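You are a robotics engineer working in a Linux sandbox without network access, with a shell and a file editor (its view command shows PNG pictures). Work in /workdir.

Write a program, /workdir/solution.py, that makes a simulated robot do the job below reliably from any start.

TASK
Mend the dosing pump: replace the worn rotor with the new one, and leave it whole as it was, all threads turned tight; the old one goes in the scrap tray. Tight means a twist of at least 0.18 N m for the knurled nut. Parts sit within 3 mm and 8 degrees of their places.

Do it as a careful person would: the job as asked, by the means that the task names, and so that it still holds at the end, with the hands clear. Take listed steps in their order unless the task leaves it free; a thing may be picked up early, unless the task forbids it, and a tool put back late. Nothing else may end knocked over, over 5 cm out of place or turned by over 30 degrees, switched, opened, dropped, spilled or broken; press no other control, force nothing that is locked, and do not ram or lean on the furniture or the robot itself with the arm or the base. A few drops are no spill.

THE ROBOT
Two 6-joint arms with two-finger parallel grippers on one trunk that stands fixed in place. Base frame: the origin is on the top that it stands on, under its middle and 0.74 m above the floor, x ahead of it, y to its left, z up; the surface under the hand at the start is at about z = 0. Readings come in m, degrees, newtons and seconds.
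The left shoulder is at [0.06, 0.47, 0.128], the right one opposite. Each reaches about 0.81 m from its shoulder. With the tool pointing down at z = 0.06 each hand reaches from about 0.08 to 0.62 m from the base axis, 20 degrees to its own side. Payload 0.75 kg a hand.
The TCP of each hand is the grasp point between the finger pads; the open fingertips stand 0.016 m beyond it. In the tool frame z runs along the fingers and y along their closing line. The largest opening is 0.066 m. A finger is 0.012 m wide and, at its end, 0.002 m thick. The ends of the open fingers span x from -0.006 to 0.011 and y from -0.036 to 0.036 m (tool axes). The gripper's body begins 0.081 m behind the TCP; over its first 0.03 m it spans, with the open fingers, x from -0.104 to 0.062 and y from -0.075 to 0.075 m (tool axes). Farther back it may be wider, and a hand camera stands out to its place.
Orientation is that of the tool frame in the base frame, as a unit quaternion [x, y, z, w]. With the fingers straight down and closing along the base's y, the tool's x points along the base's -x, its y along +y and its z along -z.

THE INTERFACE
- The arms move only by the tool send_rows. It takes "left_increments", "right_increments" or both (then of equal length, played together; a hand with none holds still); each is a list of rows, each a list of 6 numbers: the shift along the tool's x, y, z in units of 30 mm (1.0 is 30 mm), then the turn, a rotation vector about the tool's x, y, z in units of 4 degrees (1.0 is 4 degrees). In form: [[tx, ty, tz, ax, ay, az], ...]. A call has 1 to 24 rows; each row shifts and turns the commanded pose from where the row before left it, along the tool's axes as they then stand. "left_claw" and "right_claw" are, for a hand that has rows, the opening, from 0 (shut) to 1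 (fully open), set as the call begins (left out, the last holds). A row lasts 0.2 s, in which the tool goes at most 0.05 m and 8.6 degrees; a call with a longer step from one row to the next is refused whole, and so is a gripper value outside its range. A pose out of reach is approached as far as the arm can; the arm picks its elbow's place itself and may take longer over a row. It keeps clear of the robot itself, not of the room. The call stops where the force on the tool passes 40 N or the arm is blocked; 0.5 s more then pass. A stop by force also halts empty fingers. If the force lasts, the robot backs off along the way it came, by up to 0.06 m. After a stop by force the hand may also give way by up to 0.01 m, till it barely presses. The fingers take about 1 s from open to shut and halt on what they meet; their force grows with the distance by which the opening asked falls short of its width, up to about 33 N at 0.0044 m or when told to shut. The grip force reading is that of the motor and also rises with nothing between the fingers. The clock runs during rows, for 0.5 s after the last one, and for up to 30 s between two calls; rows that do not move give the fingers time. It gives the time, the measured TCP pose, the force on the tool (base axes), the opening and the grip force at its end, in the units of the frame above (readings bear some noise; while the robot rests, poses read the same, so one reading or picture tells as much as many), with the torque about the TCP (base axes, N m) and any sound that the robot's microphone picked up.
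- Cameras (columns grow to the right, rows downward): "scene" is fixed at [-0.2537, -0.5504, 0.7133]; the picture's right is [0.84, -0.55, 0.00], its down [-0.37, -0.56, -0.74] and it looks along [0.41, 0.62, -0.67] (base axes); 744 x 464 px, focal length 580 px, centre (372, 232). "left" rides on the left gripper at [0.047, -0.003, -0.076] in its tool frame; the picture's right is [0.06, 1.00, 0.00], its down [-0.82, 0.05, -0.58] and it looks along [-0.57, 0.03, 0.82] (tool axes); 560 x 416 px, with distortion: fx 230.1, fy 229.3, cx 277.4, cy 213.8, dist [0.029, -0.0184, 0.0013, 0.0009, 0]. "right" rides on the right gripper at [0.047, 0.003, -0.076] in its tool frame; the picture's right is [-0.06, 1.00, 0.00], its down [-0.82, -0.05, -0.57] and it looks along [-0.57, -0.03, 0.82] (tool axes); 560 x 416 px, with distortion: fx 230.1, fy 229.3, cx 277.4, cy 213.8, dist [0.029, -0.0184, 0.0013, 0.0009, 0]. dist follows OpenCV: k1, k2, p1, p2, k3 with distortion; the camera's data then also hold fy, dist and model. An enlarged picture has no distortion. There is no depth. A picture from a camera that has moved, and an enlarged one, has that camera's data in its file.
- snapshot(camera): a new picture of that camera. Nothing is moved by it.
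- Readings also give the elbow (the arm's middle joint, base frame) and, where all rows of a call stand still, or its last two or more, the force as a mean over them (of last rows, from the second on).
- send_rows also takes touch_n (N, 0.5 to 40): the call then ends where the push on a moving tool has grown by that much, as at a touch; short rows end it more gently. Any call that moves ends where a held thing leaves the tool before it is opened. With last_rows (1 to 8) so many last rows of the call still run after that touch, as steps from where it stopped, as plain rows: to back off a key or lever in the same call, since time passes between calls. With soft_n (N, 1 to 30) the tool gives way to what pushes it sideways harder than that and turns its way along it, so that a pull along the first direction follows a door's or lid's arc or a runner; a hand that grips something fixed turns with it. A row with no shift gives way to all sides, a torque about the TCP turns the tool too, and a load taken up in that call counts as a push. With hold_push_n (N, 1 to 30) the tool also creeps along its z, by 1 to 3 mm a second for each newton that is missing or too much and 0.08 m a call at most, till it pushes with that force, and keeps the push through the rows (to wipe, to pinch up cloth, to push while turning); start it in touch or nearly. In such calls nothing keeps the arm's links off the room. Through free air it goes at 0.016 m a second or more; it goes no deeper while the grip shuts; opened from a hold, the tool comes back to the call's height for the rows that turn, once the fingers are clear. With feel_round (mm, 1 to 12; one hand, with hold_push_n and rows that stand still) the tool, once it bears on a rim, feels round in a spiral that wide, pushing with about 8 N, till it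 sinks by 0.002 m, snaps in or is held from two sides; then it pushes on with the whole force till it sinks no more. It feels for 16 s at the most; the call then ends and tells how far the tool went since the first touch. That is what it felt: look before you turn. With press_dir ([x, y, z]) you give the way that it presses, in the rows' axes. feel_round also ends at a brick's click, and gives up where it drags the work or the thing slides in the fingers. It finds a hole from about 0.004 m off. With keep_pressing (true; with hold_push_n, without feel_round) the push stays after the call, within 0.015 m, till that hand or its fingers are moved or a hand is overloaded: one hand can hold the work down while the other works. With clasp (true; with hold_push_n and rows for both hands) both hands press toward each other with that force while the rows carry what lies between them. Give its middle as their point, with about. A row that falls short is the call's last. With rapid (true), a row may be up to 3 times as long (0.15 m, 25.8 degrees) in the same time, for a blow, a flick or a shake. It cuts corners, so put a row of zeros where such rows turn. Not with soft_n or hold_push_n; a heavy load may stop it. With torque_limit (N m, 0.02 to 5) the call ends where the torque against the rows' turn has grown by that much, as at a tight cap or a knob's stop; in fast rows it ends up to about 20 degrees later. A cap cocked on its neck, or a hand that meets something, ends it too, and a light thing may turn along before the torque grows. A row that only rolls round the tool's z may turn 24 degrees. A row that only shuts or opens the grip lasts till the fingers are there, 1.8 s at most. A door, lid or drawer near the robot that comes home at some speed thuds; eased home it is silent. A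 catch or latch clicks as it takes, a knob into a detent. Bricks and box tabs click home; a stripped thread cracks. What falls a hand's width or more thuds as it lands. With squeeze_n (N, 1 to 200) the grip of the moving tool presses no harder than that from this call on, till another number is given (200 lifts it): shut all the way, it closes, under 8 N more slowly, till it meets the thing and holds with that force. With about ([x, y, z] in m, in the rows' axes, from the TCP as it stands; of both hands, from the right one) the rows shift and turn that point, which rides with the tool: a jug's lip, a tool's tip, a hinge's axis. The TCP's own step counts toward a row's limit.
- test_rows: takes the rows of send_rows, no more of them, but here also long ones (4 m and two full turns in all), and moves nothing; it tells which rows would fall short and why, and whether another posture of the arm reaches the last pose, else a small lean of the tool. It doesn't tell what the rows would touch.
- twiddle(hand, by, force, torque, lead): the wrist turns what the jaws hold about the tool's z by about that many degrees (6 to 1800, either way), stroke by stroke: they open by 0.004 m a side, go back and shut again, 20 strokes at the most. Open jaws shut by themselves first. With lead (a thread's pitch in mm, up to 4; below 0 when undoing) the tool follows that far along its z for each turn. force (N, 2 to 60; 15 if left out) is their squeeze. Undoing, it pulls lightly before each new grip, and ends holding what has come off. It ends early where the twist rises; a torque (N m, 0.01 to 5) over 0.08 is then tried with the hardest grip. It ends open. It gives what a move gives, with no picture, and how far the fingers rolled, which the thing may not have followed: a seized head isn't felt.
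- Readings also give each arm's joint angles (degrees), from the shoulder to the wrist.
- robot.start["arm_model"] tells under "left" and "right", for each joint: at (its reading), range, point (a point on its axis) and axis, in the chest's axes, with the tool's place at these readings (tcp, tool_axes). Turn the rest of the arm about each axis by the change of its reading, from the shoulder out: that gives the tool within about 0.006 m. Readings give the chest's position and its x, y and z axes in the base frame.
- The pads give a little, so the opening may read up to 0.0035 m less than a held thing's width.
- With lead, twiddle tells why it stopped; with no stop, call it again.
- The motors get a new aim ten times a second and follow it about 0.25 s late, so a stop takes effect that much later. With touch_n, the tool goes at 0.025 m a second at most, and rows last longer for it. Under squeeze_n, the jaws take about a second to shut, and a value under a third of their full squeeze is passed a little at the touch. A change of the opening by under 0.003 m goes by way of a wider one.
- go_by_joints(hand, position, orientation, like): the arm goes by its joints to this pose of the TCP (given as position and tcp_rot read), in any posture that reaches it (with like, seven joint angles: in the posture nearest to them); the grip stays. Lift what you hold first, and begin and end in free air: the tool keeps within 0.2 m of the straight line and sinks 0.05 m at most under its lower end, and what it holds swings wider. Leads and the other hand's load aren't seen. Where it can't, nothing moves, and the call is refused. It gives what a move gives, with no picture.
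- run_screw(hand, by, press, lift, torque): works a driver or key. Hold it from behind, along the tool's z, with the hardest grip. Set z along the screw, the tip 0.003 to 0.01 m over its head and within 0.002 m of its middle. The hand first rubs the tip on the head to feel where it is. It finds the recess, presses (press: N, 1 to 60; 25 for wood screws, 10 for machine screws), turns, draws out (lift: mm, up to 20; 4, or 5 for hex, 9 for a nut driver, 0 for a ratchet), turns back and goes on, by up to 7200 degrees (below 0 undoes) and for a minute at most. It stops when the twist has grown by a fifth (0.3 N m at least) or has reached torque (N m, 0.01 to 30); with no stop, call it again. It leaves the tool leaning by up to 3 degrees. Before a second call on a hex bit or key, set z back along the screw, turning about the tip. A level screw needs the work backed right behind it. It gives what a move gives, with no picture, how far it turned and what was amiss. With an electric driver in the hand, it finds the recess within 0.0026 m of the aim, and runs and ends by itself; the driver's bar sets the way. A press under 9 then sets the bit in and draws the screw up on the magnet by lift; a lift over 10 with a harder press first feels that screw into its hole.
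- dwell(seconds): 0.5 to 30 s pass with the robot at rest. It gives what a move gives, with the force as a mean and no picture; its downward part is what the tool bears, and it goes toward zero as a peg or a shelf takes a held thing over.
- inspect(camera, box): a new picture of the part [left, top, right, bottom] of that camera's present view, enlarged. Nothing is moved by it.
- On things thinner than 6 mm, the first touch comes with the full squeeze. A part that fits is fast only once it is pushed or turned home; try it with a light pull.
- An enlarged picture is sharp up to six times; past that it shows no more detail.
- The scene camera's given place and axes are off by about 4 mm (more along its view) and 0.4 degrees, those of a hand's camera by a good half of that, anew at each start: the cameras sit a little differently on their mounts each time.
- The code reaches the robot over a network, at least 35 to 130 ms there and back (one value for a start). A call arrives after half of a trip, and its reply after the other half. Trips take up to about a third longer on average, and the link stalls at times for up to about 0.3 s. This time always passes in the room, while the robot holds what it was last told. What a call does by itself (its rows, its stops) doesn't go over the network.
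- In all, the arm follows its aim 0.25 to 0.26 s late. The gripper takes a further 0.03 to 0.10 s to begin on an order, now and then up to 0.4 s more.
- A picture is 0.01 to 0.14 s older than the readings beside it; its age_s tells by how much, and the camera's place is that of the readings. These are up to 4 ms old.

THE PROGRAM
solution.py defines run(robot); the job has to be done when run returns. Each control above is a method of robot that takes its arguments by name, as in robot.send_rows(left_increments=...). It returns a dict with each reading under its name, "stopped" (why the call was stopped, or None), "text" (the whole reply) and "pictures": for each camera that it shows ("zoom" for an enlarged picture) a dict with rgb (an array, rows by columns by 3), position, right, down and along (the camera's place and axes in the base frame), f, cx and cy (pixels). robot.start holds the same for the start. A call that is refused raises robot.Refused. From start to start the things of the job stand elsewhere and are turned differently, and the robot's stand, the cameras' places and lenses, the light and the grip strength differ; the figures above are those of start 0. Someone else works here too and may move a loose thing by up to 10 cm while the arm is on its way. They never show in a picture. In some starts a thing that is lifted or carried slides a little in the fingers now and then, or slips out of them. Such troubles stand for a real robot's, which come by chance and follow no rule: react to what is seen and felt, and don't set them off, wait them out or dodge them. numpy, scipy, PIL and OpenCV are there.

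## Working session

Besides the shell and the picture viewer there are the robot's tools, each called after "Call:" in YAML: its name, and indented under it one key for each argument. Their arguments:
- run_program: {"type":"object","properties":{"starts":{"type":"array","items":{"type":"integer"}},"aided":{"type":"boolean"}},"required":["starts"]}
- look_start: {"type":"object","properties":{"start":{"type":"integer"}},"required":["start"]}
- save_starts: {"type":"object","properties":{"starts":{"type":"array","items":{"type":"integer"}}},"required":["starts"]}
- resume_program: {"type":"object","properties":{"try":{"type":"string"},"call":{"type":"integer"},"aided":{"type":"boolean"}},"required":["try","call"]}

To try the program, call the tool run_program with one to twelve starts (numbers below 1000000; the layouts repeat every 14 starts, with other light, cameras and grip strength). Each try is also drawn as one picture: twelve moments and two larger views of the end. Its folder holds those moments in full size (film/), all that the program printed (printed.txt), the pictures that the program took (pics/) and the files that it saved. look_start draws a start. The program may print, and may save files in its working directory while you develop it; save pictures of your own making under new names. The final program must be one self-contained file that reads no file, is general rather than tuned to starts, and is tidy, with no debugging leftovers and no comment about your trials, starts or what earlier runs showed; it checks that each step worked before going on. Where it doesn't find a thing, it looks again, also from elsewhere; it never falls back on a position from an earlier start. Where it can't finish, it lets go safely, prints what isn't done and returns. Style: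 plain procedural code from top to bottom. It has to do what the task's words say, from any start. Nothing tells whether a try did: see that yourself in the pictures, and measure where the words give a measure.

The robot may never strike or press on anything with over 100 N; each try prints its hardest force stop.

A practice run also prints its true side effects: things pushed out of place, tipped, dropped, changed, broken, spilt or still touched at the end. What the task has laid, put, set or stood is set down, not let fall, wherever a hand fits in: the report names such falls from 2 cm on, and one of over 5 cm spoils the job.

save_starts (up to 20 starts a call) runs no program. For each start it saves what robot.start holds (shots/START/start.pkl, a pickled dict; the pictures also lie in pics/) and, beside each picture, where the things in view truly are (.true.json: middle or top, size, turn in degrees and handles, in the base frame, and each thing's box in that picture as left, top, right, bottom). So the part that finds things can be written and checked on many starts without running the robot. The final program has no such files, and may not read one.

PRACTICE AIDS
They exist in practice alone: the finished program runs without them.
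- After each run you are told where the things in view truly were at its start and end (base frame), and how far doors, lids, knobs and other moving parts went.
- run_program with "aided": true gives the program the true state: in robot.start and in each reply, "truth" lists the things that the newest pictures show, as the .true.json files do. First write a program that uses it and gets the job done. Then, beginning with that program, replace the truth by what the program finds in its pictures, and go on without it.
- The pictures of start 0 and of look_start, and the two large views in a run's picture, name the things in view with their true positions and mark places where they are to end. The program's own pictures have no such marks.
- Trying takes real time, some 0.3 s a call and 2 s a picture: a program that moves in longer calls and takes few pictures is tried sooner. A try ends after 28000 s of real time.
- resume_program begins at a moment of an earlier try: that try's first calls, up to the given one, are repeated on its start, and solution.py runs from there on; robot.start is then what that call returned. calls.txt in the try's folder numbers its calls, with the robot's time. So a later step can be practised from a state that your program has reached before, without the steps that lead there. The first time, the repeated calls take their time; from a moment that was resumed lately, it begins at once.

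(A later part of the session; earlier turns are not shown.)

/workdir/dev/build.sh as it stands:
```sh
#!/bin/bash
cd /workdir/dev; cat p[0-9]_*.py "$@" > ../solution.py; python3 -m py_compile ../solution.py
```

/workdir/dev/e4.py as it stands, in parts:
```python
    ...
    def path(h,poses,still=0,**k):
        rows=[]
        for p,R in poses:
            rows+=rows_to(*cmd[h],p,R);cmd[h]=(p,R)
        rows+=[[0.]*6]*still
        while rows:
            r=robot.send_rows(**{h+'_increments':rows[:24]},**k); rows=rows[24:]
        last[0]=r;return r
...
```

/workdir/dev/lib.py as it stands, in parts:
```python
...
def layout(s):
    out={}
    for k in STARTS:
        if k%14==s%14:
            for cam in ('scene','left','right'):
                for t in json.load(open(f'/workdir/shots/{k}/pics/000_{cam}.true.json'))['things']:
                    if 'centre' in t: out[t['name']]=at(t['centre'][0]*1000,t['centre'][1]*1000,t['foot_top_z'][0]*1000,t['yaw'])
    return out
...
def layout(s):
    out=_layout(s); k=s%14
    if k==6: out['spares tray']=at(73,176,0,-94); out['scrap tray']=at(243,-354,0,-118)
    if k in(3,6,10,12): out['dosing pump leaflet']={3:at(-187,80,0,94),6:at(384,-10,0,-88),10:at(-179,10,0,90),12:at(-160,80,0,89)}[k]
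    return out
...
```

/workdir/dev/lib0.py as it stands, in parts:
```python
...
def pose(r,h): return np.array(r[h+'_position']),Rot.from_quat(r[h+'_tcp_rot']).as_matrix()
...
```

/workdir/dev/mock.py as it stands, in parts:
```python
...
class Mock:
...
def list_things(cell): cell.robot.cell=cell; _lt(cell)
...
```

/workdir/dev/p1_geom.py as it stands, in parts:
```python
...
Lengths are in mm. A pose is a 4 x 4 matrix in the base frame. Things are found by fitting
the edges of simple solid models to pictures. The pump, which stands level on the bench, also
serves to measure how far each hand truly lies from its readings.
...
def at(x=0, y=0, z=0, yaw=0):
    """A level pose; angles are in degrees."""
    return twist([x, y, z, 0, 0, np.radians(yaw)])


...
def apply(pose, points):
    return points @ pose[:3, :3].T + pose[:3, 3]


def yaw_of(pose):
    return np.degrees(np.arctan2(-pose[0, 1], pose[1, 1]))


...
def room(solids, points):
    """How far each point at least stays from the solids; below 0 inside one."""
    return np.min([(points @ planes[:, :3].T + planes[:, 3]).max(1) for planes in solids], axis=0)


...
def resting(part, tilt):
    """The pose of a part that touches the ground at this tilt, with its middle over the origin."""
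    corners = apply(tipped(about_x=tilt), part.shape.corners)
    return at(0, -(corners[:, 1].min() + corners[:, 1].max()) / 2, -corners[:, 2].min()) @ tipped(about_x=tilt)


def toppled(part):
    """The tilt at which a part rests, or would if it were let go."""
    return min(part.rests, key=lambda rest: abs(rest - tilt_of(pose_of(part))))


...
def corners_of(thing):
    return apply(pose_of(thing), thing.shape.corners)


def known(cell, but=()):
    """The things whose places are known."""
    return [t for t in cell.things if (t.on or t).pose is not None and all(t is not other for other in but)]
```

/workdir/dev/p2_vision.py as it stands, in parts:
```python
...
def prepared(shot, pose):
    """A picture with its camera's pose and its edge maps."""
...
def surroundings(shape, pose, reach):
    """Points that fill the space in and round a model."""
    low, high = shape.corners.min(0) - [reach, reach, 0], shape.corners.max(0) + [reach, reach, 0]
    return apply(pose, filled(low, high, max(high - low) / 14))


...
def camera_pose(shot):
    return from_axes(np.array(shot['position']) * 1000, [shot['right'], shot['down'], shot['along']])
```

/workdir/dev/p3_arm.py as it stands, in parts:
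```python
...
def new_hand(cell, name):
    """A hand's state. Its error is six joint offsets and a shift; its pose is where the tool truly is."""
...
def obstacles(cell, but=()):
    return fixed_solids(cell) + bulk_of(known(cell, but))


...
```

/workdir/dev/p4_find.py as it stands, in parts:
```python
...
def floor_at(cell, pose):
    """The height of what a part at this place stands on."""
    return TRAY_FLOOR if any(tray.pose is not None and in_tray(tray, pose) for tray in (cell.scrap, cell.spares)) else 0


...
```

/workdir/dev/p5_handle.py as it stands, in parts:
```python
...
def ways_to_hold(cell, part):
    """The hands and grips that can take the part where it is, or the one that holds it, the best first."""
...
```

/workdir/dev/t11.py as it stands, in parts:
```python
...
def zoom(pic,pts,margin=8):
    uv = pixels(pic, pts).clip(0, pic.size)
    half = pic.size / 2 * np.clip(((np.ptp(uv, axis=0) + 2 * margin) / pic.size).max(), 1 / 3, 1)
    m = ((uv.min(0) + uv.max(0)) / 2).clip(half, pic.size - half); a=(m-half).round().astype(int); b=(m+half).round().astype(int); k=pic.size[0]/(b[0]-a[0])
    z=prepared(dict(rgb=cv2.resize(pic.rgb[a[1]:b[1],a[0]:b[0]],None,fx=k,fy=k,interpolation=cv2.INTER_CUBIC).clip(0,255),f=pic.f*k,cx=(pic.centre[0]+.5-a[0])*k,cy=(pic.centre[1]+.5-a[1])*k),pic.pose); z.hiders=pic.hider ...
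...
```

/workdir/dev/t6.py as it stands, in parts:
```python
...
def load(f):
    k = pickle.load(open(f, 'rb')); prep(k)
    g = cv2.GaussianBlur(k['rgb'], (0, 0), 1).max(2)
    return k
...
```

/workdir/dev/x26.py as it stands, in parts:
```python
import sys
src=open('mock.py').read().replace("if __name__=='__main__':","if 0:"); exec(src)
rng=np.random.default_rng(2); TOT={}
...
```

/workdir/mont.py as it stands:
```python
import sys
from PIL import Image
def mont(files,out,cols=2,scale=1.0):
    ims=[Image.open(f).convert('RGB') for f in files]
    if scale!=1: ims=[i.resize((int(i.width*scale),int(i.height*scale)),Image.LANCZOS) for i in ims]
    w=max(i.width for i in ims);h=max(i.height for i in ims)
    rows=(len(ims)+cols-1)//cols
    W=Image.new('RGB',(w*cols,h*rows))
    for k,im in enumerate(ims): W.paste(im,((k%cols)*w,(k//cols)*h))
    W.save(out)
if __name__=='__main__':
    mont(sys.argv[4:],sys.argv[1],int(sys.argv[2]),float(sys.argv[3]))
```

```bash
pkill -f x26.py; cd /workdir/dev; cat > x27.py <<'E'
import sys
src=open('mock.py').read().replace("if __name__=='__main__':","if 0:"); exec(src)
def state(path,n):
    R=Mock(n%14); R.L=layout(n%14); cell=Record(robot=R,blocked=[]); cell.scene=prepared(R.start['pictures']['scene'],camera_pose(R.start['pictures']['scene']))
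    cell.hands=[new_hand(cell,h) for h in('left','right')]; list_things(cell)
    things,hands,*_=pickle.load(open(path,'rb')); every=cell.things+cell.hands
    for t,(v,on) in zip(cell.things,things): t.pose=v['pose']; t.on=None if on is None else every[on]
    return cell
def shoved(cell,part,rng,margin):
    P0=part.pose; solids=obstacles(cell,[part]); pts=surroundings(part.shape,at(),0)[::3]; pts=np.vstack([pts,part.shape.corners])
    for _ in range(300):
        a=rng.uniform(0,6.28); r=rng.uniform(35,100); tilt=0; yaw=rng.normal(0,25)
        if part.round: tilt=rng.choice([0,73,73,90,90,180]); yaw=rng.uniform(0,360)
        sh=lambda d:at(d*np.cos(a),d*np.sin(a))@P0
        if min(room(solids,apply(sh(d),part.shape.corners)+[0,0,2]).min() for d in np.arange(5,r,5))<0: continue
        P=at(*sh(r)[:2,3],0,yaw_of(P0)+yaw); P=at(z=floor_at(cell,P))@P@resting(part,tilt)
        if room(solids,apply(P,part.shape.corners)).min()>margin: return P
RUNS={0:'035_start168',1:'036_start183',2:'035_start170',3:'035_start171',4:'035_start172',5:'035_start173',6:'035_start174',7:'036_start189',8:'036_start190',9:'035_start177',10:'035_start178',11:'035_start179',12:'035_start180',13:'035_start181'}
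def cases(N,count,margin=6):
    rng=np.random.default_rng(N)
    for ck,k in ((5,0),(6,2),(7,3),(8,4)):
        cell=state(f'/workdir/runs/{RUNS[N]}/ck{ck}.pkl',N); part=cell.parts[k]; P0=part.pose
        for P in [shoved(cell,part,rng,margin) for _ in range(count)]:
            if P is None: continue
            part.pose=P; yield cell,part,P0
def near(cell,part):
    c=corners_of(part); names=['trunk','mast','f1','f2']+[t.name for t in known(cell,[part]) for _ in t.shape.bulk]; r=[room([x],c).min() for x in obstacles(cell,[part])]
    return names[np.argmin(r)],round(min(r))
if __name__=='__main__':
  TOT={}
  for N in eval(sys.argv[1]):
    for cell,part,P0 in cases(N,int(sys.argv[2])):
        w=ways_to_hold(cell,part); t=TOT.setdefault(f'{part.name}{toppled(part)}',[0,0]); t[0]+=1; t[1]+=not w
        if not w: print(N,part.name,P0[:2,3].round(),'->',part.pose[:2,3].round(),round(yaw_of(part.pose)),toppled(part),near(cell,part),flush=True)
  print(TOT)
E
export OMP_NUM_THREADS=1; time (python3 x27.py "range(0,14,2)" 15 > o6.txt 2>&1 & python3 x27.py "range(1,14,2)" 15 > o7.txt 2>&1; wait); cat o6.txt o7.txt
```

```text
0 nut [ 163. -135.] -> [ 138. -159.] -139 90 ('scrap tray', 8)
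2 nut [ 260. -118.] -> [ 148. -115.] 111 90 ('pump', 10)
6 nut [ 247. -165.] -> [ 283. -135.] -166 73 ('leaflet', 7)
6 nut [ 247. -165.] -> [ 221. -109.] -104 90 ('pump', 8)
10 nut [ 68. 153.] -> [10. 93.] -38 73 ('trunk', 10)
10 nut [ 68. 153.] -> [108. 167.] -171 90 ('scrap tray', 7)
10 nut [ 128. -100.] -> [ 60. -81.] -172 73 ('pump', 18)
10 nut [ 128. -100.] -> [ 72. -56.] -95 90 ('trunk', 10)
12 nut [  5. 190.] -> [ 29. 120.] -6 73 ('pump', 15)
12 nut [  5. 190.] -> [ 23. 119.] 16 90 ('pump', 11)
{'new rotor0': [105, 0], 'cover0': [105, 0], 'nut90': [62, 6], 'nut180': [39, 0], 'nut0': [44, 0], 'nut73': [65, 4]}
1 new rotor [ 59. 107.] -> [87. 61.] 86 0 ('pump', 11)
3 nut [ 70. 141.] -> [23. 67.] 108 90 ('trunk', 15)
3 nut [ 70. 141.] -> [44. 89.] -77 90 ('trunk', 23)
5 nut [ 216. -123.] -> [ 145. -165.] 172 90 ('scrap tray', 13)
5 nut [ 216. -123.] -> [ 193. -134.] -41 90 ('scrap tray', 8)
7 nut [252. 101.] -> [299.  36.] -73 90 ('leaflet', 8)
11 nut [249. 113.] -> [247.  81.] -88 90 ('pump', 24)
13 nut [236.  96.] -> [276. 143.] 116 73 ('spares tray', 27)
{'new rotor0': [105, 1], 'cover0': [105, 0], 'nut0': [38, 0], 'nut90': [69, 6], 'nut180': [42, 0], 'nut73': [61, 1]}
real	3m56.495s
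user	7m34.076s
sys	0m2.119s
```

```bash
cd /workdir/dev; ./build.sh; grep -n "open(\|pickle\|truth\|import \|print(" ../solution.py; wc -l ../solution.py; md5sum ../solution.py; cp ../solution.py final_a.py
```

```text
7:from types import SimpleNamespace as Record
9:import cv2
10:import numpy as np
11:from numpy.linalg import inv, norm
12:from scipy.spatial import ConvexHull
13:from scipy.spatial.transform import Rotation
1578:            print(f'Stopped because {trouble}. Not done:', '; '.join(entry[0] for entry in steps[done:]))
1579 ../solution.py
f905148d65306cbc519bab70b8f7b4b0  ../solution.py
```

Call:
run_program:
  starts: [700,701,702,703,704,705,706,707,708,709,710,711]

```text
start 700: the program ran to its end; ended at 1334 s after 568 calls; force stops 0; side effects: none; picture: runs/037_start700/film.png
truly, at the start (base frame, m): dosing pump middle [0.133, 0.002, 0.05], turned -91.0 degrees; new rotor middle [0.182, 0.192, 0.02], turned -15.0 degrees; pump cover middle [0.133, 0.002, 0.094], turned -91.0 degrees; knurled nut middle [0.134, 0.048, 0.104], turned -91.0 degrees; knurled nut middle [0.133, -0.044, 0.104], turned -91.0 degrees; worn rotor middle [0.133, 0.002, 0.082], turned -91.0 degrees; scrap tray top [0.11, -0.239, 0.004], turned -113.0 degrees; dosing pump leaflet middle [0.373, -0.095, 0.133], turned -93.0 degrees; spares tray middle [0.123, 0.288, 0.007], turned -98.0 degrees; scrap tray middle [0.11, -0.239, 0.015], turned -113.0 degrees
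truly, at the end (base frame, m): dosing pump middle [0.134, 0.003, 0.05], turned -91.0 degrees; new rotor middle [0.133, 0.003, 0.082], turned -92.0 degrees; pump cover middle [0.135, 0.002, 0.094], turned -91.0 degrees; knurled nut middle [0.135, 0.049, 0.104], turned 105.0 degrees; knurled nut middle [0.132, -0.043, 0.104], turned -45.0 degrees; worn rotor middle [0.109, -0.24, 0.02], turned -114.0 degrees; scrap tray top [0.11, -0.239, 0.004], turned -113.0 degrees; spares tray middle [0.123, 0.288, 0.007], turned -98.0 degrees; scrap tray middle [0.11, -0.239, 0.015], turned -113.0 degrees; dosing pump leaflet middle [0.373, -0.095, 0.133], turned -93.0 degrees

start 701: the program ran to its end; ended at 1155 s after 556 calls; force stops 0; side effects: none; picture: runs/037_start701/film.png
truly, at the start (base frame, m): dosing pump middle [0.16, 0.123, 0.05], turned -86.0 degrees; new rotor middle [0.063, 0.103, 0.016], turned -84.0 degrees; pump cover middle [0.16, 0.123, 0.094], turned -86.0 degrees; knurled nut middle [0.157, 0.169, 0.104], turned -86.0 degrees; knurled nut middle [0.164, 0.077, 0.104], turned -86.0 degrees; worn rotor middle [0.16, 0.123, 0.082], turned -86.0 degrees; scrap tray top [0.147, -0.176, 0.004], turned -104.0 degrees; spares tray middle [0.25, 0.378, 0.007], turned -67.0 degrees; scrap tray middle [0.147, -0.176, 0.015], turned -104.0 degrees
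truly, at the end (base frame, m): dosing pump middle [0.158, 0.126, 0.05], turned -85.0 degrees; new rotor middle [0.159, 0.126, 0.082], turned -85.0 degrees; pump cover middle [0.158, 0.125, 0.094], turned -85.0 degrees; knurled nut middle [0.154, 0.172, 0.104], turned -146.0 degrees; knurled nut middle [0.162, 0.08, 0.104], turned 179.0 degrees; worn rotor middle [0.142, -0.184, 0.02], turned -104.0 degrees; scrap tray top [0.147, -0.176, 0.004], turned -104.0 degrees; spares tray middle [0.25, 0.378, 0.007], turned -67.0 degrees; scrap tray middle [0.147, -0.176, 0.015], turned -104.0 degrees

start 702: the program ran to its end; ended at 1210 s after 520 calls; force stops 0; side effects: none; picture: runs/037_start702/film.png
truly, at the start (base frame, m): dosing pump middle [0.155, 0.002, 0.05], turned -87.0 degrees; new rotor middle [0.13, 0.276, 0.02], turned -150.0 degrees; pump cover middle [0.155, 0.002, 0.094], turned -87.0 degrees; knurled nut middle [0.153, 0.048, 0.104], turned -87.0 degrees; knurled nut middle [0.158, -0.044, 0.104], turned -87.0 degrees; worn rotor middle [0.155, 0.002, 0.082], turned -87.0 degrees; scrap tray top [0.163, -0.218, 0.004], turned -108.0 degrees; dosing pump leaflet middle [0.394, -0.037, 0.133], turned -91.0 degrees; scrap tray middle [0.163, -0.218, 0.015], turned -108.0 degrees; spares tray middle [0.109, 0.272, 0.007], turned -99.0 degrees
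truly, at the end (base frame, m): dosing pump middle [0.155, 0.002, 0.05], turned -87.0 degrees; new rotor middle [0.155, 0.002, 0.082], turned -87.0 degrees; pump cover middle [0.155, 0.003, 0.094], turned -87.0 degrees; knurled nut middle [0.153, 0.048, 0.104], turned -130.0 degrees; knurled nut middle [0.157, -0.044, 0.104], turned -134.0 degrees; worn rotor middle [0.16, -0.211, 0.02], turned -107.0 degrees; scrap tray top [0.163, -0.217, 0.004], turned -108.0 degrees; scrap tray middle [0.163, -0.217, 0.015], turned -108.0 degrees

start 703: the program ran to its end; ended at 1140 s after 531 calls; force stops 0; side effects: none; picture: runs/037_start703/film.png
truly, at the start (base frame, m): dosing pump middle [0.162, 0.021, 0.05], turned 76.0 degrees; pump cover middle [0.162, 0.021, 0.094], turned 76.0 degrees; knurled nut middle [0.151, -0.023, 0.104], turned 76.0 degrees; knurled nut middle [0.174, 0.066, 0.104], turned 76.0 degrees; worn rotor middle [0.162, 0.021, 0.082], turned 76.0 degrees; scrap tray top [0.081, 0.266, 0.004], turned 100.0 degrees; scrap tray middle [0.081, 0.266, 0.015], turned 100.0 degrees; spares tray middle [0.088, -0.266, 0.007], turned 104.0 degrees
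truly, at the end (base frame, m): dosing pump middle [0.163, 0.023, 0.05], turned 76.0 degrees; new rotor middle [0.163, 0.024, 0.082], turned 75.0 degrees; pump cover middle [0.163, 0.023, 0.094], turned 76.0 degrees; knurled nut middle [0.152, -0.021, 0.104], turned 28.0 degrees; knurled nut middle [0.174, 0.068, 0.104], turned 18.0 degrees; worn rotor middle [0.081, 0.269, 0.02], turned 100.0 degrees; scrap tray top [0.082, 0.266, 0.004], turned 100.0 degrees; spares tray middle [0.088, -0.266, 0.007], turned 104.0 degrees; scrap tray middle [0.082, 0.266, 0.015], turned 100.0 degrees

start 704: the program ran to its end; ended at 1225 s after 516 calls; force stops 0; side effects: none; picture: runs/037_start704/film.png
truly, at the start (base frame, m): dosing pump middle [0.165, -0.005, 0.05], turned -91.0 degrees; new rotor middle [0.183, 0.172, 0.02], turned 94.0 degrees; pump cover middle [0.165, -0.005, 0.094], turned -91.0 degrees; knurled nut middle [0.166, 0.041, 0.104], turned -91.0 degrees; knurled nut middle [0.165, -0.051, 0.104], turned -91.0 degrees; worn rotor middle [0.165, -0.005, 0.082], turned -91.0 degrees; scrap tray top [0.154, -0.222, 0.004], turned -89.0 degrees; dosing pump leaflet middle [0.408, -0.062, 0.133], turned -96.0 degrees; scrap tray middle [0.154, -0.222, 0.015], turned -89.0 degrees; spares tray middle [0.156, 0.247, 0.007], turned -96.0 degrees
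truly, at the end (base frame, m): dosing pump middle [0.166, -0.005, 0.05], turned -90.0 degrees; new rotor middle [0.166, -0.005, 0.082], turned 89.0 degrees; pump cover middle [0.165, -0.005, 0.094], turned -90.0 degrees; knurled nut middle [0.166, 0.041, 0.104], turned -111.0 degrees; knurled nut middle [0.166, -0.051, 0.104], turned -167.0 degrees; worn rotor middle [0.156, -0.22, 0.02], turned -178.0 degrees; scrap tray top [0.154, -0.222, 0.004], turned -89.0 degrees; scrap tray middle [0.154, -0.222, 0.015], turned -89.0 degrees

start 705: the program ran to its end; ended at 1123 s after 512 calls; force stops 0; side effects: none; picture: runs/037_start705/film.png
truly, at the start (base frame, m): dosing pump middle [0.153, 0.001, 0.05], turned -72.0 degrees; new rotor middle [0.147, 0.226, 0.02], turned -155.0 degrees; pump cover middle [0.153, 0.001, 0.094], turned -72.0 degrees; knurled nut middle [0.139, 0.045, 0.104], turned -72.0 degrees; knurled nut middle [0.168, -0.043, 0.104], turned -72.0 degrees; worn rotor middle [0.153, 0.001, 0.082], turned -72.0 degrees; scrap tray top [0.127, -0.257, 0.004], turned -79.0 degrees; dosing pump leaflet middle [0.39, -0.09, 0.133], turned -78.0 degrees; scrap tray middle [0.127, -0.257, 0.015], turned -79.0 degrees; spares tray middle [0.081, 0.257, 0.007], turned -93.0 degrees
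truly, at the end (base frame, m): dosing pump middle [0.159, 0.002, 0.05], turned -69.0 degrees; new rotor middle [0.159, 0.001, 0.082], turned 110.0 degrees; pump cover middle [0.16, 0.001, 0.094], turned -70.0 degrees; knurled nut middle [0.142, 0.045, 0.104], turned 135.0 degrees; knurled nut middle [0.175, -0.041, 0.104], turned 149.0 degrees; worn rotor middle [0.126, -0.253, 0.02], turned -169.0 degrees; scrap tray top [0.127, -0.257, 0.004], turned -79.0 degrees; scrap tray middle [0.127, -0.257, 0.015], turned -79.0 degrees; spares tray middle [0.081, 0.257, 0.007], turned -93.0 degrees; dosing pump leaflet middle [0.39, -0.09, 0.133], turned -78.0 degrees

start 706: the program ran to its end; ended at 1112 s after 525 calls; force stops 0; side effects: none; picture: runs/037_start706/film.png
truly, at the start (base frame, m): dosing pump middle [0.118, -0.117, 0.05], turned -92.0 degrees; new rotor middle [0.139, 0.131, 0.02], turned 121.0 degrees; pump cover middle [0.118, -0.117, 0.094], turned -92.0 degrees; knurled nut middle [0.12, -0.071, 0.104], turned -92.0 degrees; knurled nut middle [0.117, -0.163, 0.104], turned -92.0 degrees; worn rotor middle [0.118, -0.117, 0.082], turned -92.0 degrees; scrap tray top [0.243, -0.354, 0.004], turned -118.0 degrees; scrap tray middle [0.243, -0.354, 0.015], turned -118.0 degrees
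truly, at the end (base frame, m): dosing pump middle [0.119, -0.118, 0.05], turned -92.0 degrees; new rotor middle [0.119, -0.118, 0.082], turned 87.0 degrees; pump cover middle [0.119, -0.117, 0.094], turned -93.0 degrees; knurled nut middle [0.121, -0.072, 0.104], turned -133.0 degrees; knurled nut middle [0.117, -0.164, 0.104], turned -150.0 degrees; worn rotor middle [0.244, -0.355, 0.02], turned -117.0 degrees; scrap tray top [0.243, -0.354, 0.004], turned -118.0 degrees; scrap tray middle [0.243, -0.354, 0.015], turned -118.0 degrees

start 707: the program ran to its end; ended at 1348 s after 574 calls; force stops 2, the hardest at 50 N; side effects: none; picture: runs/037_start707/film.png
truly, at the start (base frame, m): dosing pump middle [0.15, 0.032, 0.05], turned -80.0 degrees; new rotor middle [0.178, 0.308, 0.02], turned -164.0 degrees; pump cover middle [0.15, 0.032, 0.094], turned -80.0 degrees; knurled nut middle [0.141, 0.077, 0.104], turned -80.0 degrees; knurled nut middle [0.158, -0.014, 0.104], turned -80.0 degrees; worn rotor middle [0.15, 0.032, 0.082], turned -80.0 degrees; scrap tray top [0.18, -0.251, 0.004], turned -97.0 degrees; dosing pump leaflet middle [0.404, -0.022, 0.133], turned -83.0 degrees; spares tray middle [0.148, 0.256, 0.007], turned -83.0 degrees; scrap tray middle [0.18, -0.251, 0.015], turned -97.0 degrees
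truly, at the end (base frame, m): dosing pump middle [0.149, 0.033, 0.05], turned -80.0 degrees; new rotor middle [0.149, 0.033, 0.082], turned 100.0 degrees; pump cover middle [0.148, 0.032, 0.094], turned -80.0 degrees; knurled nut middle [0.141, 0.078, 0.104], turned 5.0 degrees; knurled nut middle [0.157, -0.012, 0.104], turned -154.0 degrees; worn rotor middle [0.175, -0.248, 0.02], turned 175.0 degrees; scrap tray top [0.18, -0.251, 0.004], turned -97.0 degrees; scrap tray middle [0.18, -0.251, 0.015], turned -97.0 degrees; spares tray middle [0.148, 0.256, 0.007], turned -83.0 degrees

start 708: the program ran to its end; ended at 1205 s after 574 calls; force stops 0; side effects: none; picture: runs/037_start708/film.png
truly, at the start (base frame, m): dosing pump middle [0.163, -0.018, 0.05], turned -114.0 degrees; new rotor middle [0.174, 0.333, 0.02], turned 113.0 degrees; pump cover middle [0.163, -0.018, 0.094], turned -114.0 degrees; knurled nut middle [0.182, 0.024, 0.104], turned -114.0 degrees; knurled nut middle [0.144, -0.06, 0.104], turned -114.0 degrees; worn rotor middle [0.163, -0.018, 0.082], turned -114.0 degrees; scrap tray top [0.076, -0.226, 0.004], turned -82.0 degrees; dosing pump leaflet middle [0.411, 0.053, 0.133], turned -94.0 degrees; spares tray middle [0.144, 0.253, 0.007], turned -69.0 degrees; scrap tray middle [0.076, -0.226, 0.015], turned -82.0 degrees
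truly, at the end (base frame, m): dosing pump middle [0.162, -0.016, 0.05], turned -112.0 degrees; new rotor middle [0.162, -0.016, 0.082], turned 68.0 degrees; pump cover middle [0.162, -0.015, 0.094], turned -112.0 degrees; knurled nut middle [0.18, 0.026, 0.104], turned -161.0 degrees; knurled nut middle [0.145, -0.059, 0.104], turned -158.0 degrees; worn rotor middle [0.073, -0.222, 0.02], turned -172.0 degrees; scrap tray top [0.076, -0.226, 0.004], turned -82.0 degrees; spares tray middle [0.144, 0.253, 0.007], turned -69.0 degrees; scrap tray middle [0.076, -0.226, 0.015], turned -82.0 degrees

start 709: the program ran to its end; ended at 1226 s after 537 calls; force stops 0; side effects: none; picture: runs/037_start709/film.png
truly, at the start (base frame, m): dosing pump middle [0.134, 0.008, 0.05], turned -97.0 degrees; new rotor middle [0.067, 0.208, 0.02], turned 94.0 degrees; pump cover middle [0.134, 0.008, 0.094], turned -97.0 degrees; knurled nut middle [0.139, 0.054, 0.104], turned -97.0 degrees; knurled nut middle [0.128, -0.038, 0.104], turned -97.0 degrees; worn rotor middle [0.134, 0.008, 0.082], turned -97.0 degrees; scrap tray top [0.176, -0.238, 0.004], turned -90.0 degrees; dosing pump leaflet middle [0.395, 0.041, 0.133], turned -87.0 degrees; scrap tray middle [0.176, -0.238, 0.015], turned -90.0 degrees; spares tray middle [0.095, 0.279, 0.007], turned -68.0 degrees
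truly, at the end (base frame, m): dosing pump middle [0.134, 0.008, 0.05], turned -98.0 degrees; new rotor middle [0.135, 0.007, 0.082], turned 82.0 degrees; pump cover middle [0.133, 0.007, 0.094], turned -98.0 degrees; knurled nut middle [0.141, 0.053, 0.104], turned -142.0 degrees; knurled nut middle [0.128, -0.038, 0.104], turned 133.0 degrees; worn rotor middle [0.176, -0.234, 0.02], turned -179.0 degrees; scrap tray top [0.176, -0.238, 0.004], turned -90.0 degrees; scrap tray middle [0.176, -0.238, 0.015], turned -90.0 degrees; spares tray middle [0.095, 0.279, 0.007], turned -68.0 degrees

start 710: the program ran to its end; ended at 1149 s after 519 calls; force stops 0; side effects: none; picture: runs/037_start710/film.png
truly, at the start (base frame, m): dosing pump middle [0.157, 0.036, 0.05], turned 79.0 degrees; new rotor middle [0.038, -0.274, 0.02], turned 145.0 degrees; pump cover middle [0.157, 0.036, 0.094], turned 79.0 degrees; knurled nut middle [0.148, -0.009, 0.104], turned 79.0 degrees; knurled nut middle [0.166, 0.081, 0.104], turned 79.0 degrees; worn rotor middle [0.157, 0.036, 0.082], turned 79.0 degrees; scrap tray top [0.064, 0.274, 0.004], turned 97.0 degrees; spares tray middle [0.103, -0.258, 0.007], turned 111.0 degrees; scrap tray middle [0.064, 0.274, 0.015], turned 97.0 degrees
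truly, at the end (base frame, m): dosing pump middle [0.169, 0.045, 0.05], turned 86.0 degrees; new rotor middle [0.17, 0.044, 0.082], turned 85.0 degrees; pump cover middle [0.17, 0.045, 0.094], turned 86.0 degrees; knurled nut middle [0.166, -0.001, 0.104], turned -23.0 degrees; knurled nut middle [0.173, 0.091, 0.104], turned 36.0 degrees; worn rotor middle [0.062, 0.271, 0.02], turned 97.0 degrees; scrap tray top [0.064, 0.274, 0.004], turned 97.0 degrees; spares tray middle [0.103, -0.258, 0.007], turned 111.0 degrees; scrap tray middle [0.064, 0.274, 0.015], turned 97.0 degrees

start 711: the program ran to its end; ended at 1161 s after 517 calls; force stops 0; side effects: none; picture: runs/037_start711/film.png
truly, at the start (base frame, m): dosing pump middle [0.153, 0.019, 0.05], turned -60.0 degrees; new rotor middle [0.191, 0.245, 0.02], turned -132.0 degrees; pump cover middle [0.153, 0.019, 0.094], turned -60.0 degrees; knurled nut middle [0.13, 0.059, 0.104], turned -60.0 degrees; knurled nut middle [0.176, -0.021, 0.104], turned -60.0 degrees; worn rotor middle [0.153, 0.019, 0.082], turned -60.0 degrees; scrap tray top [0.142, -0.216, 0.004], turned -115.0 degrees; dosing pump leaflet middle [0.392, -0.063, 0.133], turned -93.0 degrees; scrap tray middle [0.142, -0.216, 0.015], turned -115.0 degrees; spares tray middle [0.119, 0.278, 0.007], turned -91.0 degrees
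truly, at the end (base frame, m): dosing pump middle [0.156, 0.016, 0.05], turned -62.0 degrees; new rotor middle [0.157, 0.015, 0.082], turned -61.0 degrees; pump cover middle [0.156, 0.016, 0.094], turned -62.0 degrees; knurled nut middle [0.134, 0.056, 0.104], turned -97.0 degrees; knurled nut middle [0.178, -0.025, 0.104], turned -110.0 degrees; worn rotor middle [0.143, -0.216, 0.02], turned -115.0 degrees; scrap tray top [0.142, -0.216, 0.004], turned -115.0 degrees; spares tray middle [0.119, 0.278, 0.007], turned -91.0 degrees; scrap tray middle [0.142, -0.216, 0.015], turned -115.0 degrees
```

```bash
cd /workdir; ls runs/037_start707; cat runs/037_*/printed.txt | head; head -c 900 runs/037_start707/calls.txt; echo; grep -n -i "stop" runs/037_start707/calls.txt | cut -c1-250; tail -12 runs/037_start710/calls.txt | cut -c1-200; ls runs/037_start707/pics | sed -n '1,8p'
```

```text
calls.txt
film
film.png
pics
printed.txt
solution.py
1 3.5 s send_rows
2 8.3 s send_rows
3 8.3 s inspect
4 9.2 s inspect
5 18.3 s inspect
6 18.7 s inspect
7 35.3 s inspect
8 38.7 s inspect
9 42.4 s inspect
10 43.1 s inspect
11 44.3 s inspect
12 47.1 s inspect
13 47.9 s inspect
14 48.4 s inspect
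15 51.7 s inspect
16 53.4 s inspect
17 56.7 s send_rows
18 62.1 s send_rows
19 62.9 s send_rows
20 63.0 s inspect
21 63.4 s inspect
22 85.5 s send_rows
23 88.8 s send_rows
24 88.9 s inspect
25 94.7 s send_rows
26 95.5 s send_rows
27 96.3 s send_rows
28 97.1 s send_rows
29 98.7 s send_rows
30 98.8 s inspect
31 103.9 s send_rows
32 104.7 s send_rows
33 105.5 s send_rows
34 106.2 s send_rows
35 110.4 s send_rows
36 114.2 s send_rows
37 114.3 s inspect
38 119.2 s send_rows
39 120.0 s send_rows
40 120.8 s send_rows
41 121.6 s send_rows
42 125.8 s send_rows
43 129.6 s send_rows
44 129.7 s inspect
45 133.8 s send_rows
46 138.0 s send_rows
47 141.8 s send_r
508 1122.5 s inspect
509 1128.7 s send_rows
510 1129.4 s send_rows
511 1131.8 s send_rows
512 1133.4 s send_rows
513 1133.5 s inspect
514 1134.8 s inspect
515 1139.6 s send_rows
516 1145.2 s send_rows
517 1148.2 s send_rows
518 1148.9 s send_rows
519 1149.0 s inspect
000_left.json
000_left.png
000_right.json
000_right.png
000_scene.json
000_scene.png
004_zoom.json
004_zoom.png
```

View /workdir/runs/037_start707/film.png

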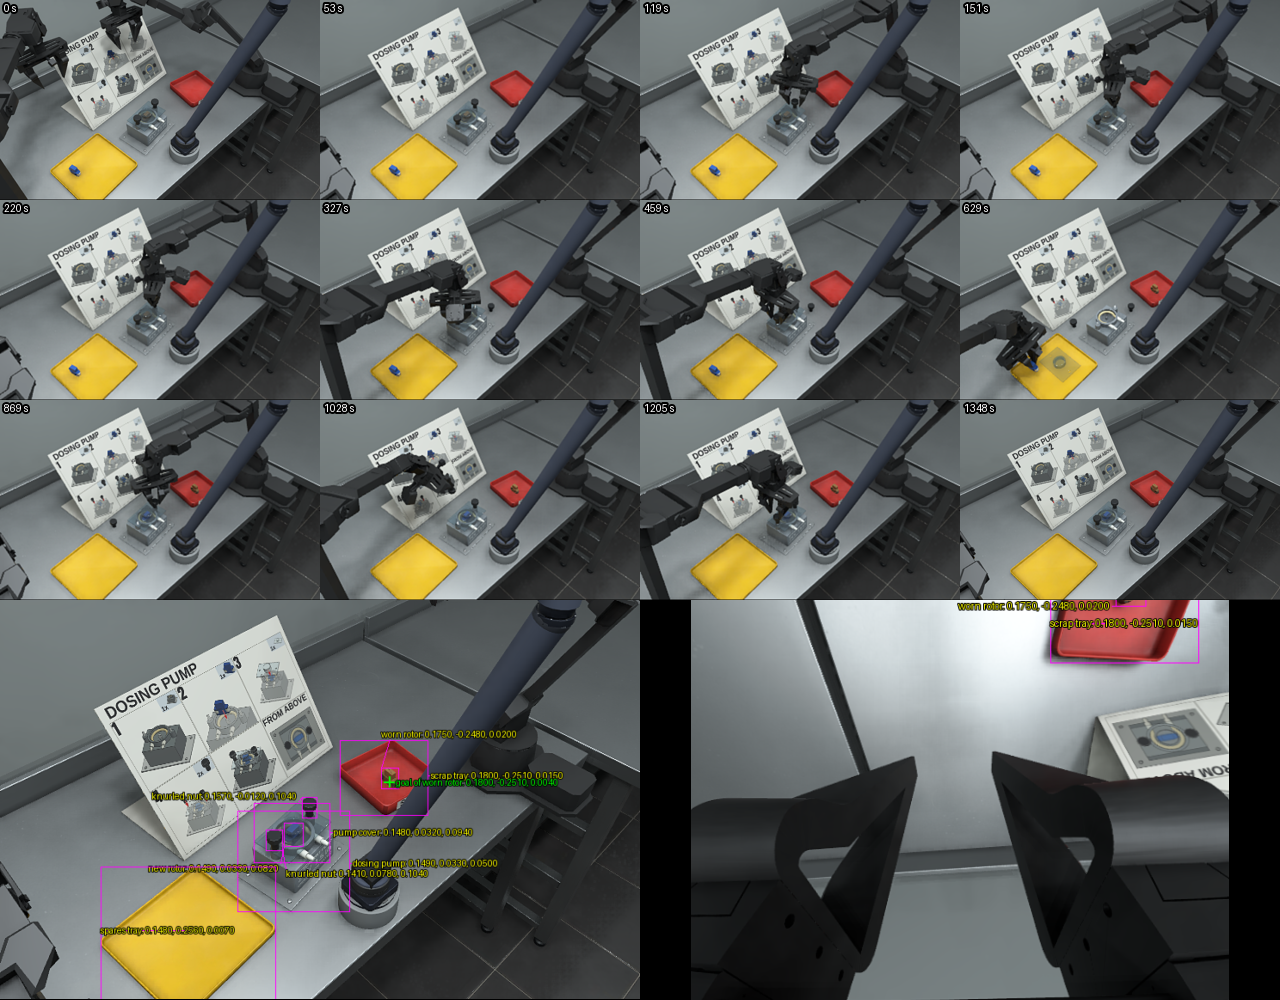

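```bash
cd /workdir/runs/037_start707; awk '$2>965 && $2<1170' calls.txt | awk '{printf "%s:%s%s ", $1, int($2), ($4=="inspect"?"i":"")} END{print ""}'; ls pics/*.png | sed 's/pics\///; s/_zoom.png//' | sort -n | awk '$1>400 && $1<530' | tr '\n' ' '; cat pics/004_zoom.json | head -c 400
```

```text
415:969i 416:988 417:993 418:993i 419:997i 420:1001 421:1001i 422:1003 423:1004 424:1005 425:1006 426:1007 427:1008i 428:1010 429:1011 430:1012 431:1015 432:1016 433:1016i 434:1028 435:1033 436:1036 437:1039 438:1039i 439:1039i 440:1046 441:1049 442:1050 443:1052 444:1054 445:1054i 446:1057 447:1061 448:1067 449:1067i 450:1069i 451:1086i 452:1105 453:1110 454:1110i 455:1110i 456:1113 457:1114 458:1114i 459:1117 460:1117i 461:1120 462:1122 463:1124 464:1124i 465:1127 466:1133 467:1133 468:1133i 469:1138i 470:1139 471:1143 472:1144 473:1146 474:1148 475:1148i 476:1151 477:1154 478:1154i 479:1158i 480:1160 481:1161 482:1161i 483:1164 484:1165 485:1165 486:1166 487:1166i 488:1169 
404 408 412 416 419 423 437 444 445 454 455 459 460 461 462 466 467 469 475 481 487 488 494 498 499 500 504 505 508 510 514 518 519 526 529 {"position": [-0.3357, 0.4219, 0.773], "right": [-0.6788, -0.7344, 0.0], "down": [-0.5139, 0.475, -0.7143], "along": [0.5245, -0.4848, -0.6999], "f": 2142.1, "cx": 178.7, "cy": -137.9, "age_s": 0.017}
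```

```bash
cd /workdir/runs/037_start707; ls pics/*.png | sed 's/pics\///; s/_zoom.png//' | sort -n | tr '\n' ' ' | cut -c1-100; echo; grep -c inspect calls.txt; ls pics/*zoom.png | wc -l; python3 - <<'E'
import glob,os
calls=[int(l.split()[0]) for l in open('calls.txt') if 'inspect' in l]
fs=sorted(glob.glob('pics/*zoom.png'),key=lambda f:int(os.path.basename(f).split('_')[0]))
sel=[f for c,f in zip(calls,fs) if c in(415,418,421,427,433,439,445,450,455,458,460,464)]
print(sel)
os.system('python3 /workdir/mont.py /workdir/m.png 4 0.45 '+' '.join(sel))
E
```

```text
000_left.png 000_right.png 000_scene.png 004 005 006 008 009 011 012 014 015 016 017 019 020 021 027

165
165
['pics/462_zoom.png', 'pics/466_zoom.png', 'pics/469_zoom.png', 'pics/475_zoom.png', 'pics/481_zoom.png', 'pics/488_zoom.png', 'pics/494_zoom.png', 'pics/499_zoom.png', 'pics/505_zoom.png', 'pics/508_zoom.png', 'pics/510_zoom.png', 'pics/514_zoom.png']
```

View /workdir/m.png

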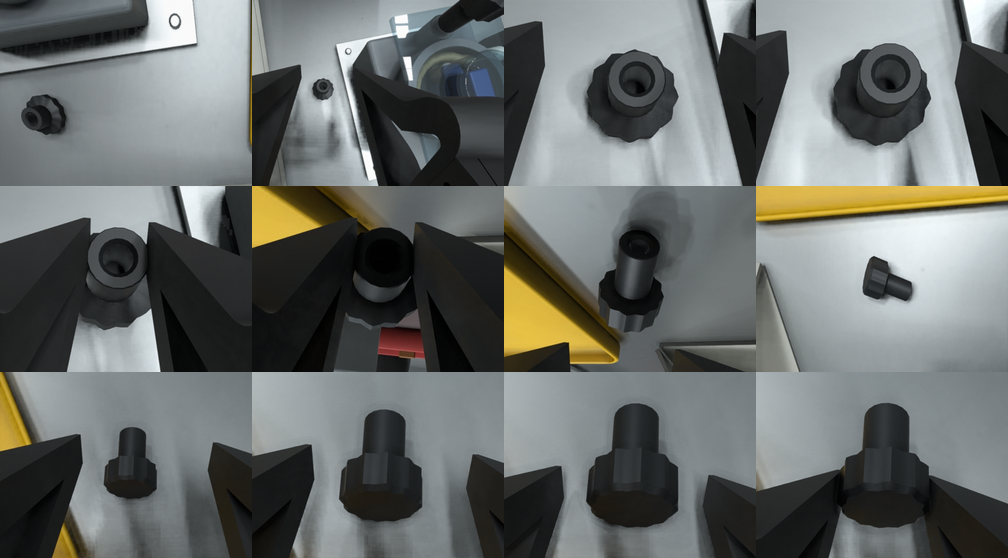

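```bash
cd /workdir/dev; ./build.sh dbg.py
```

```text
(no output)
```

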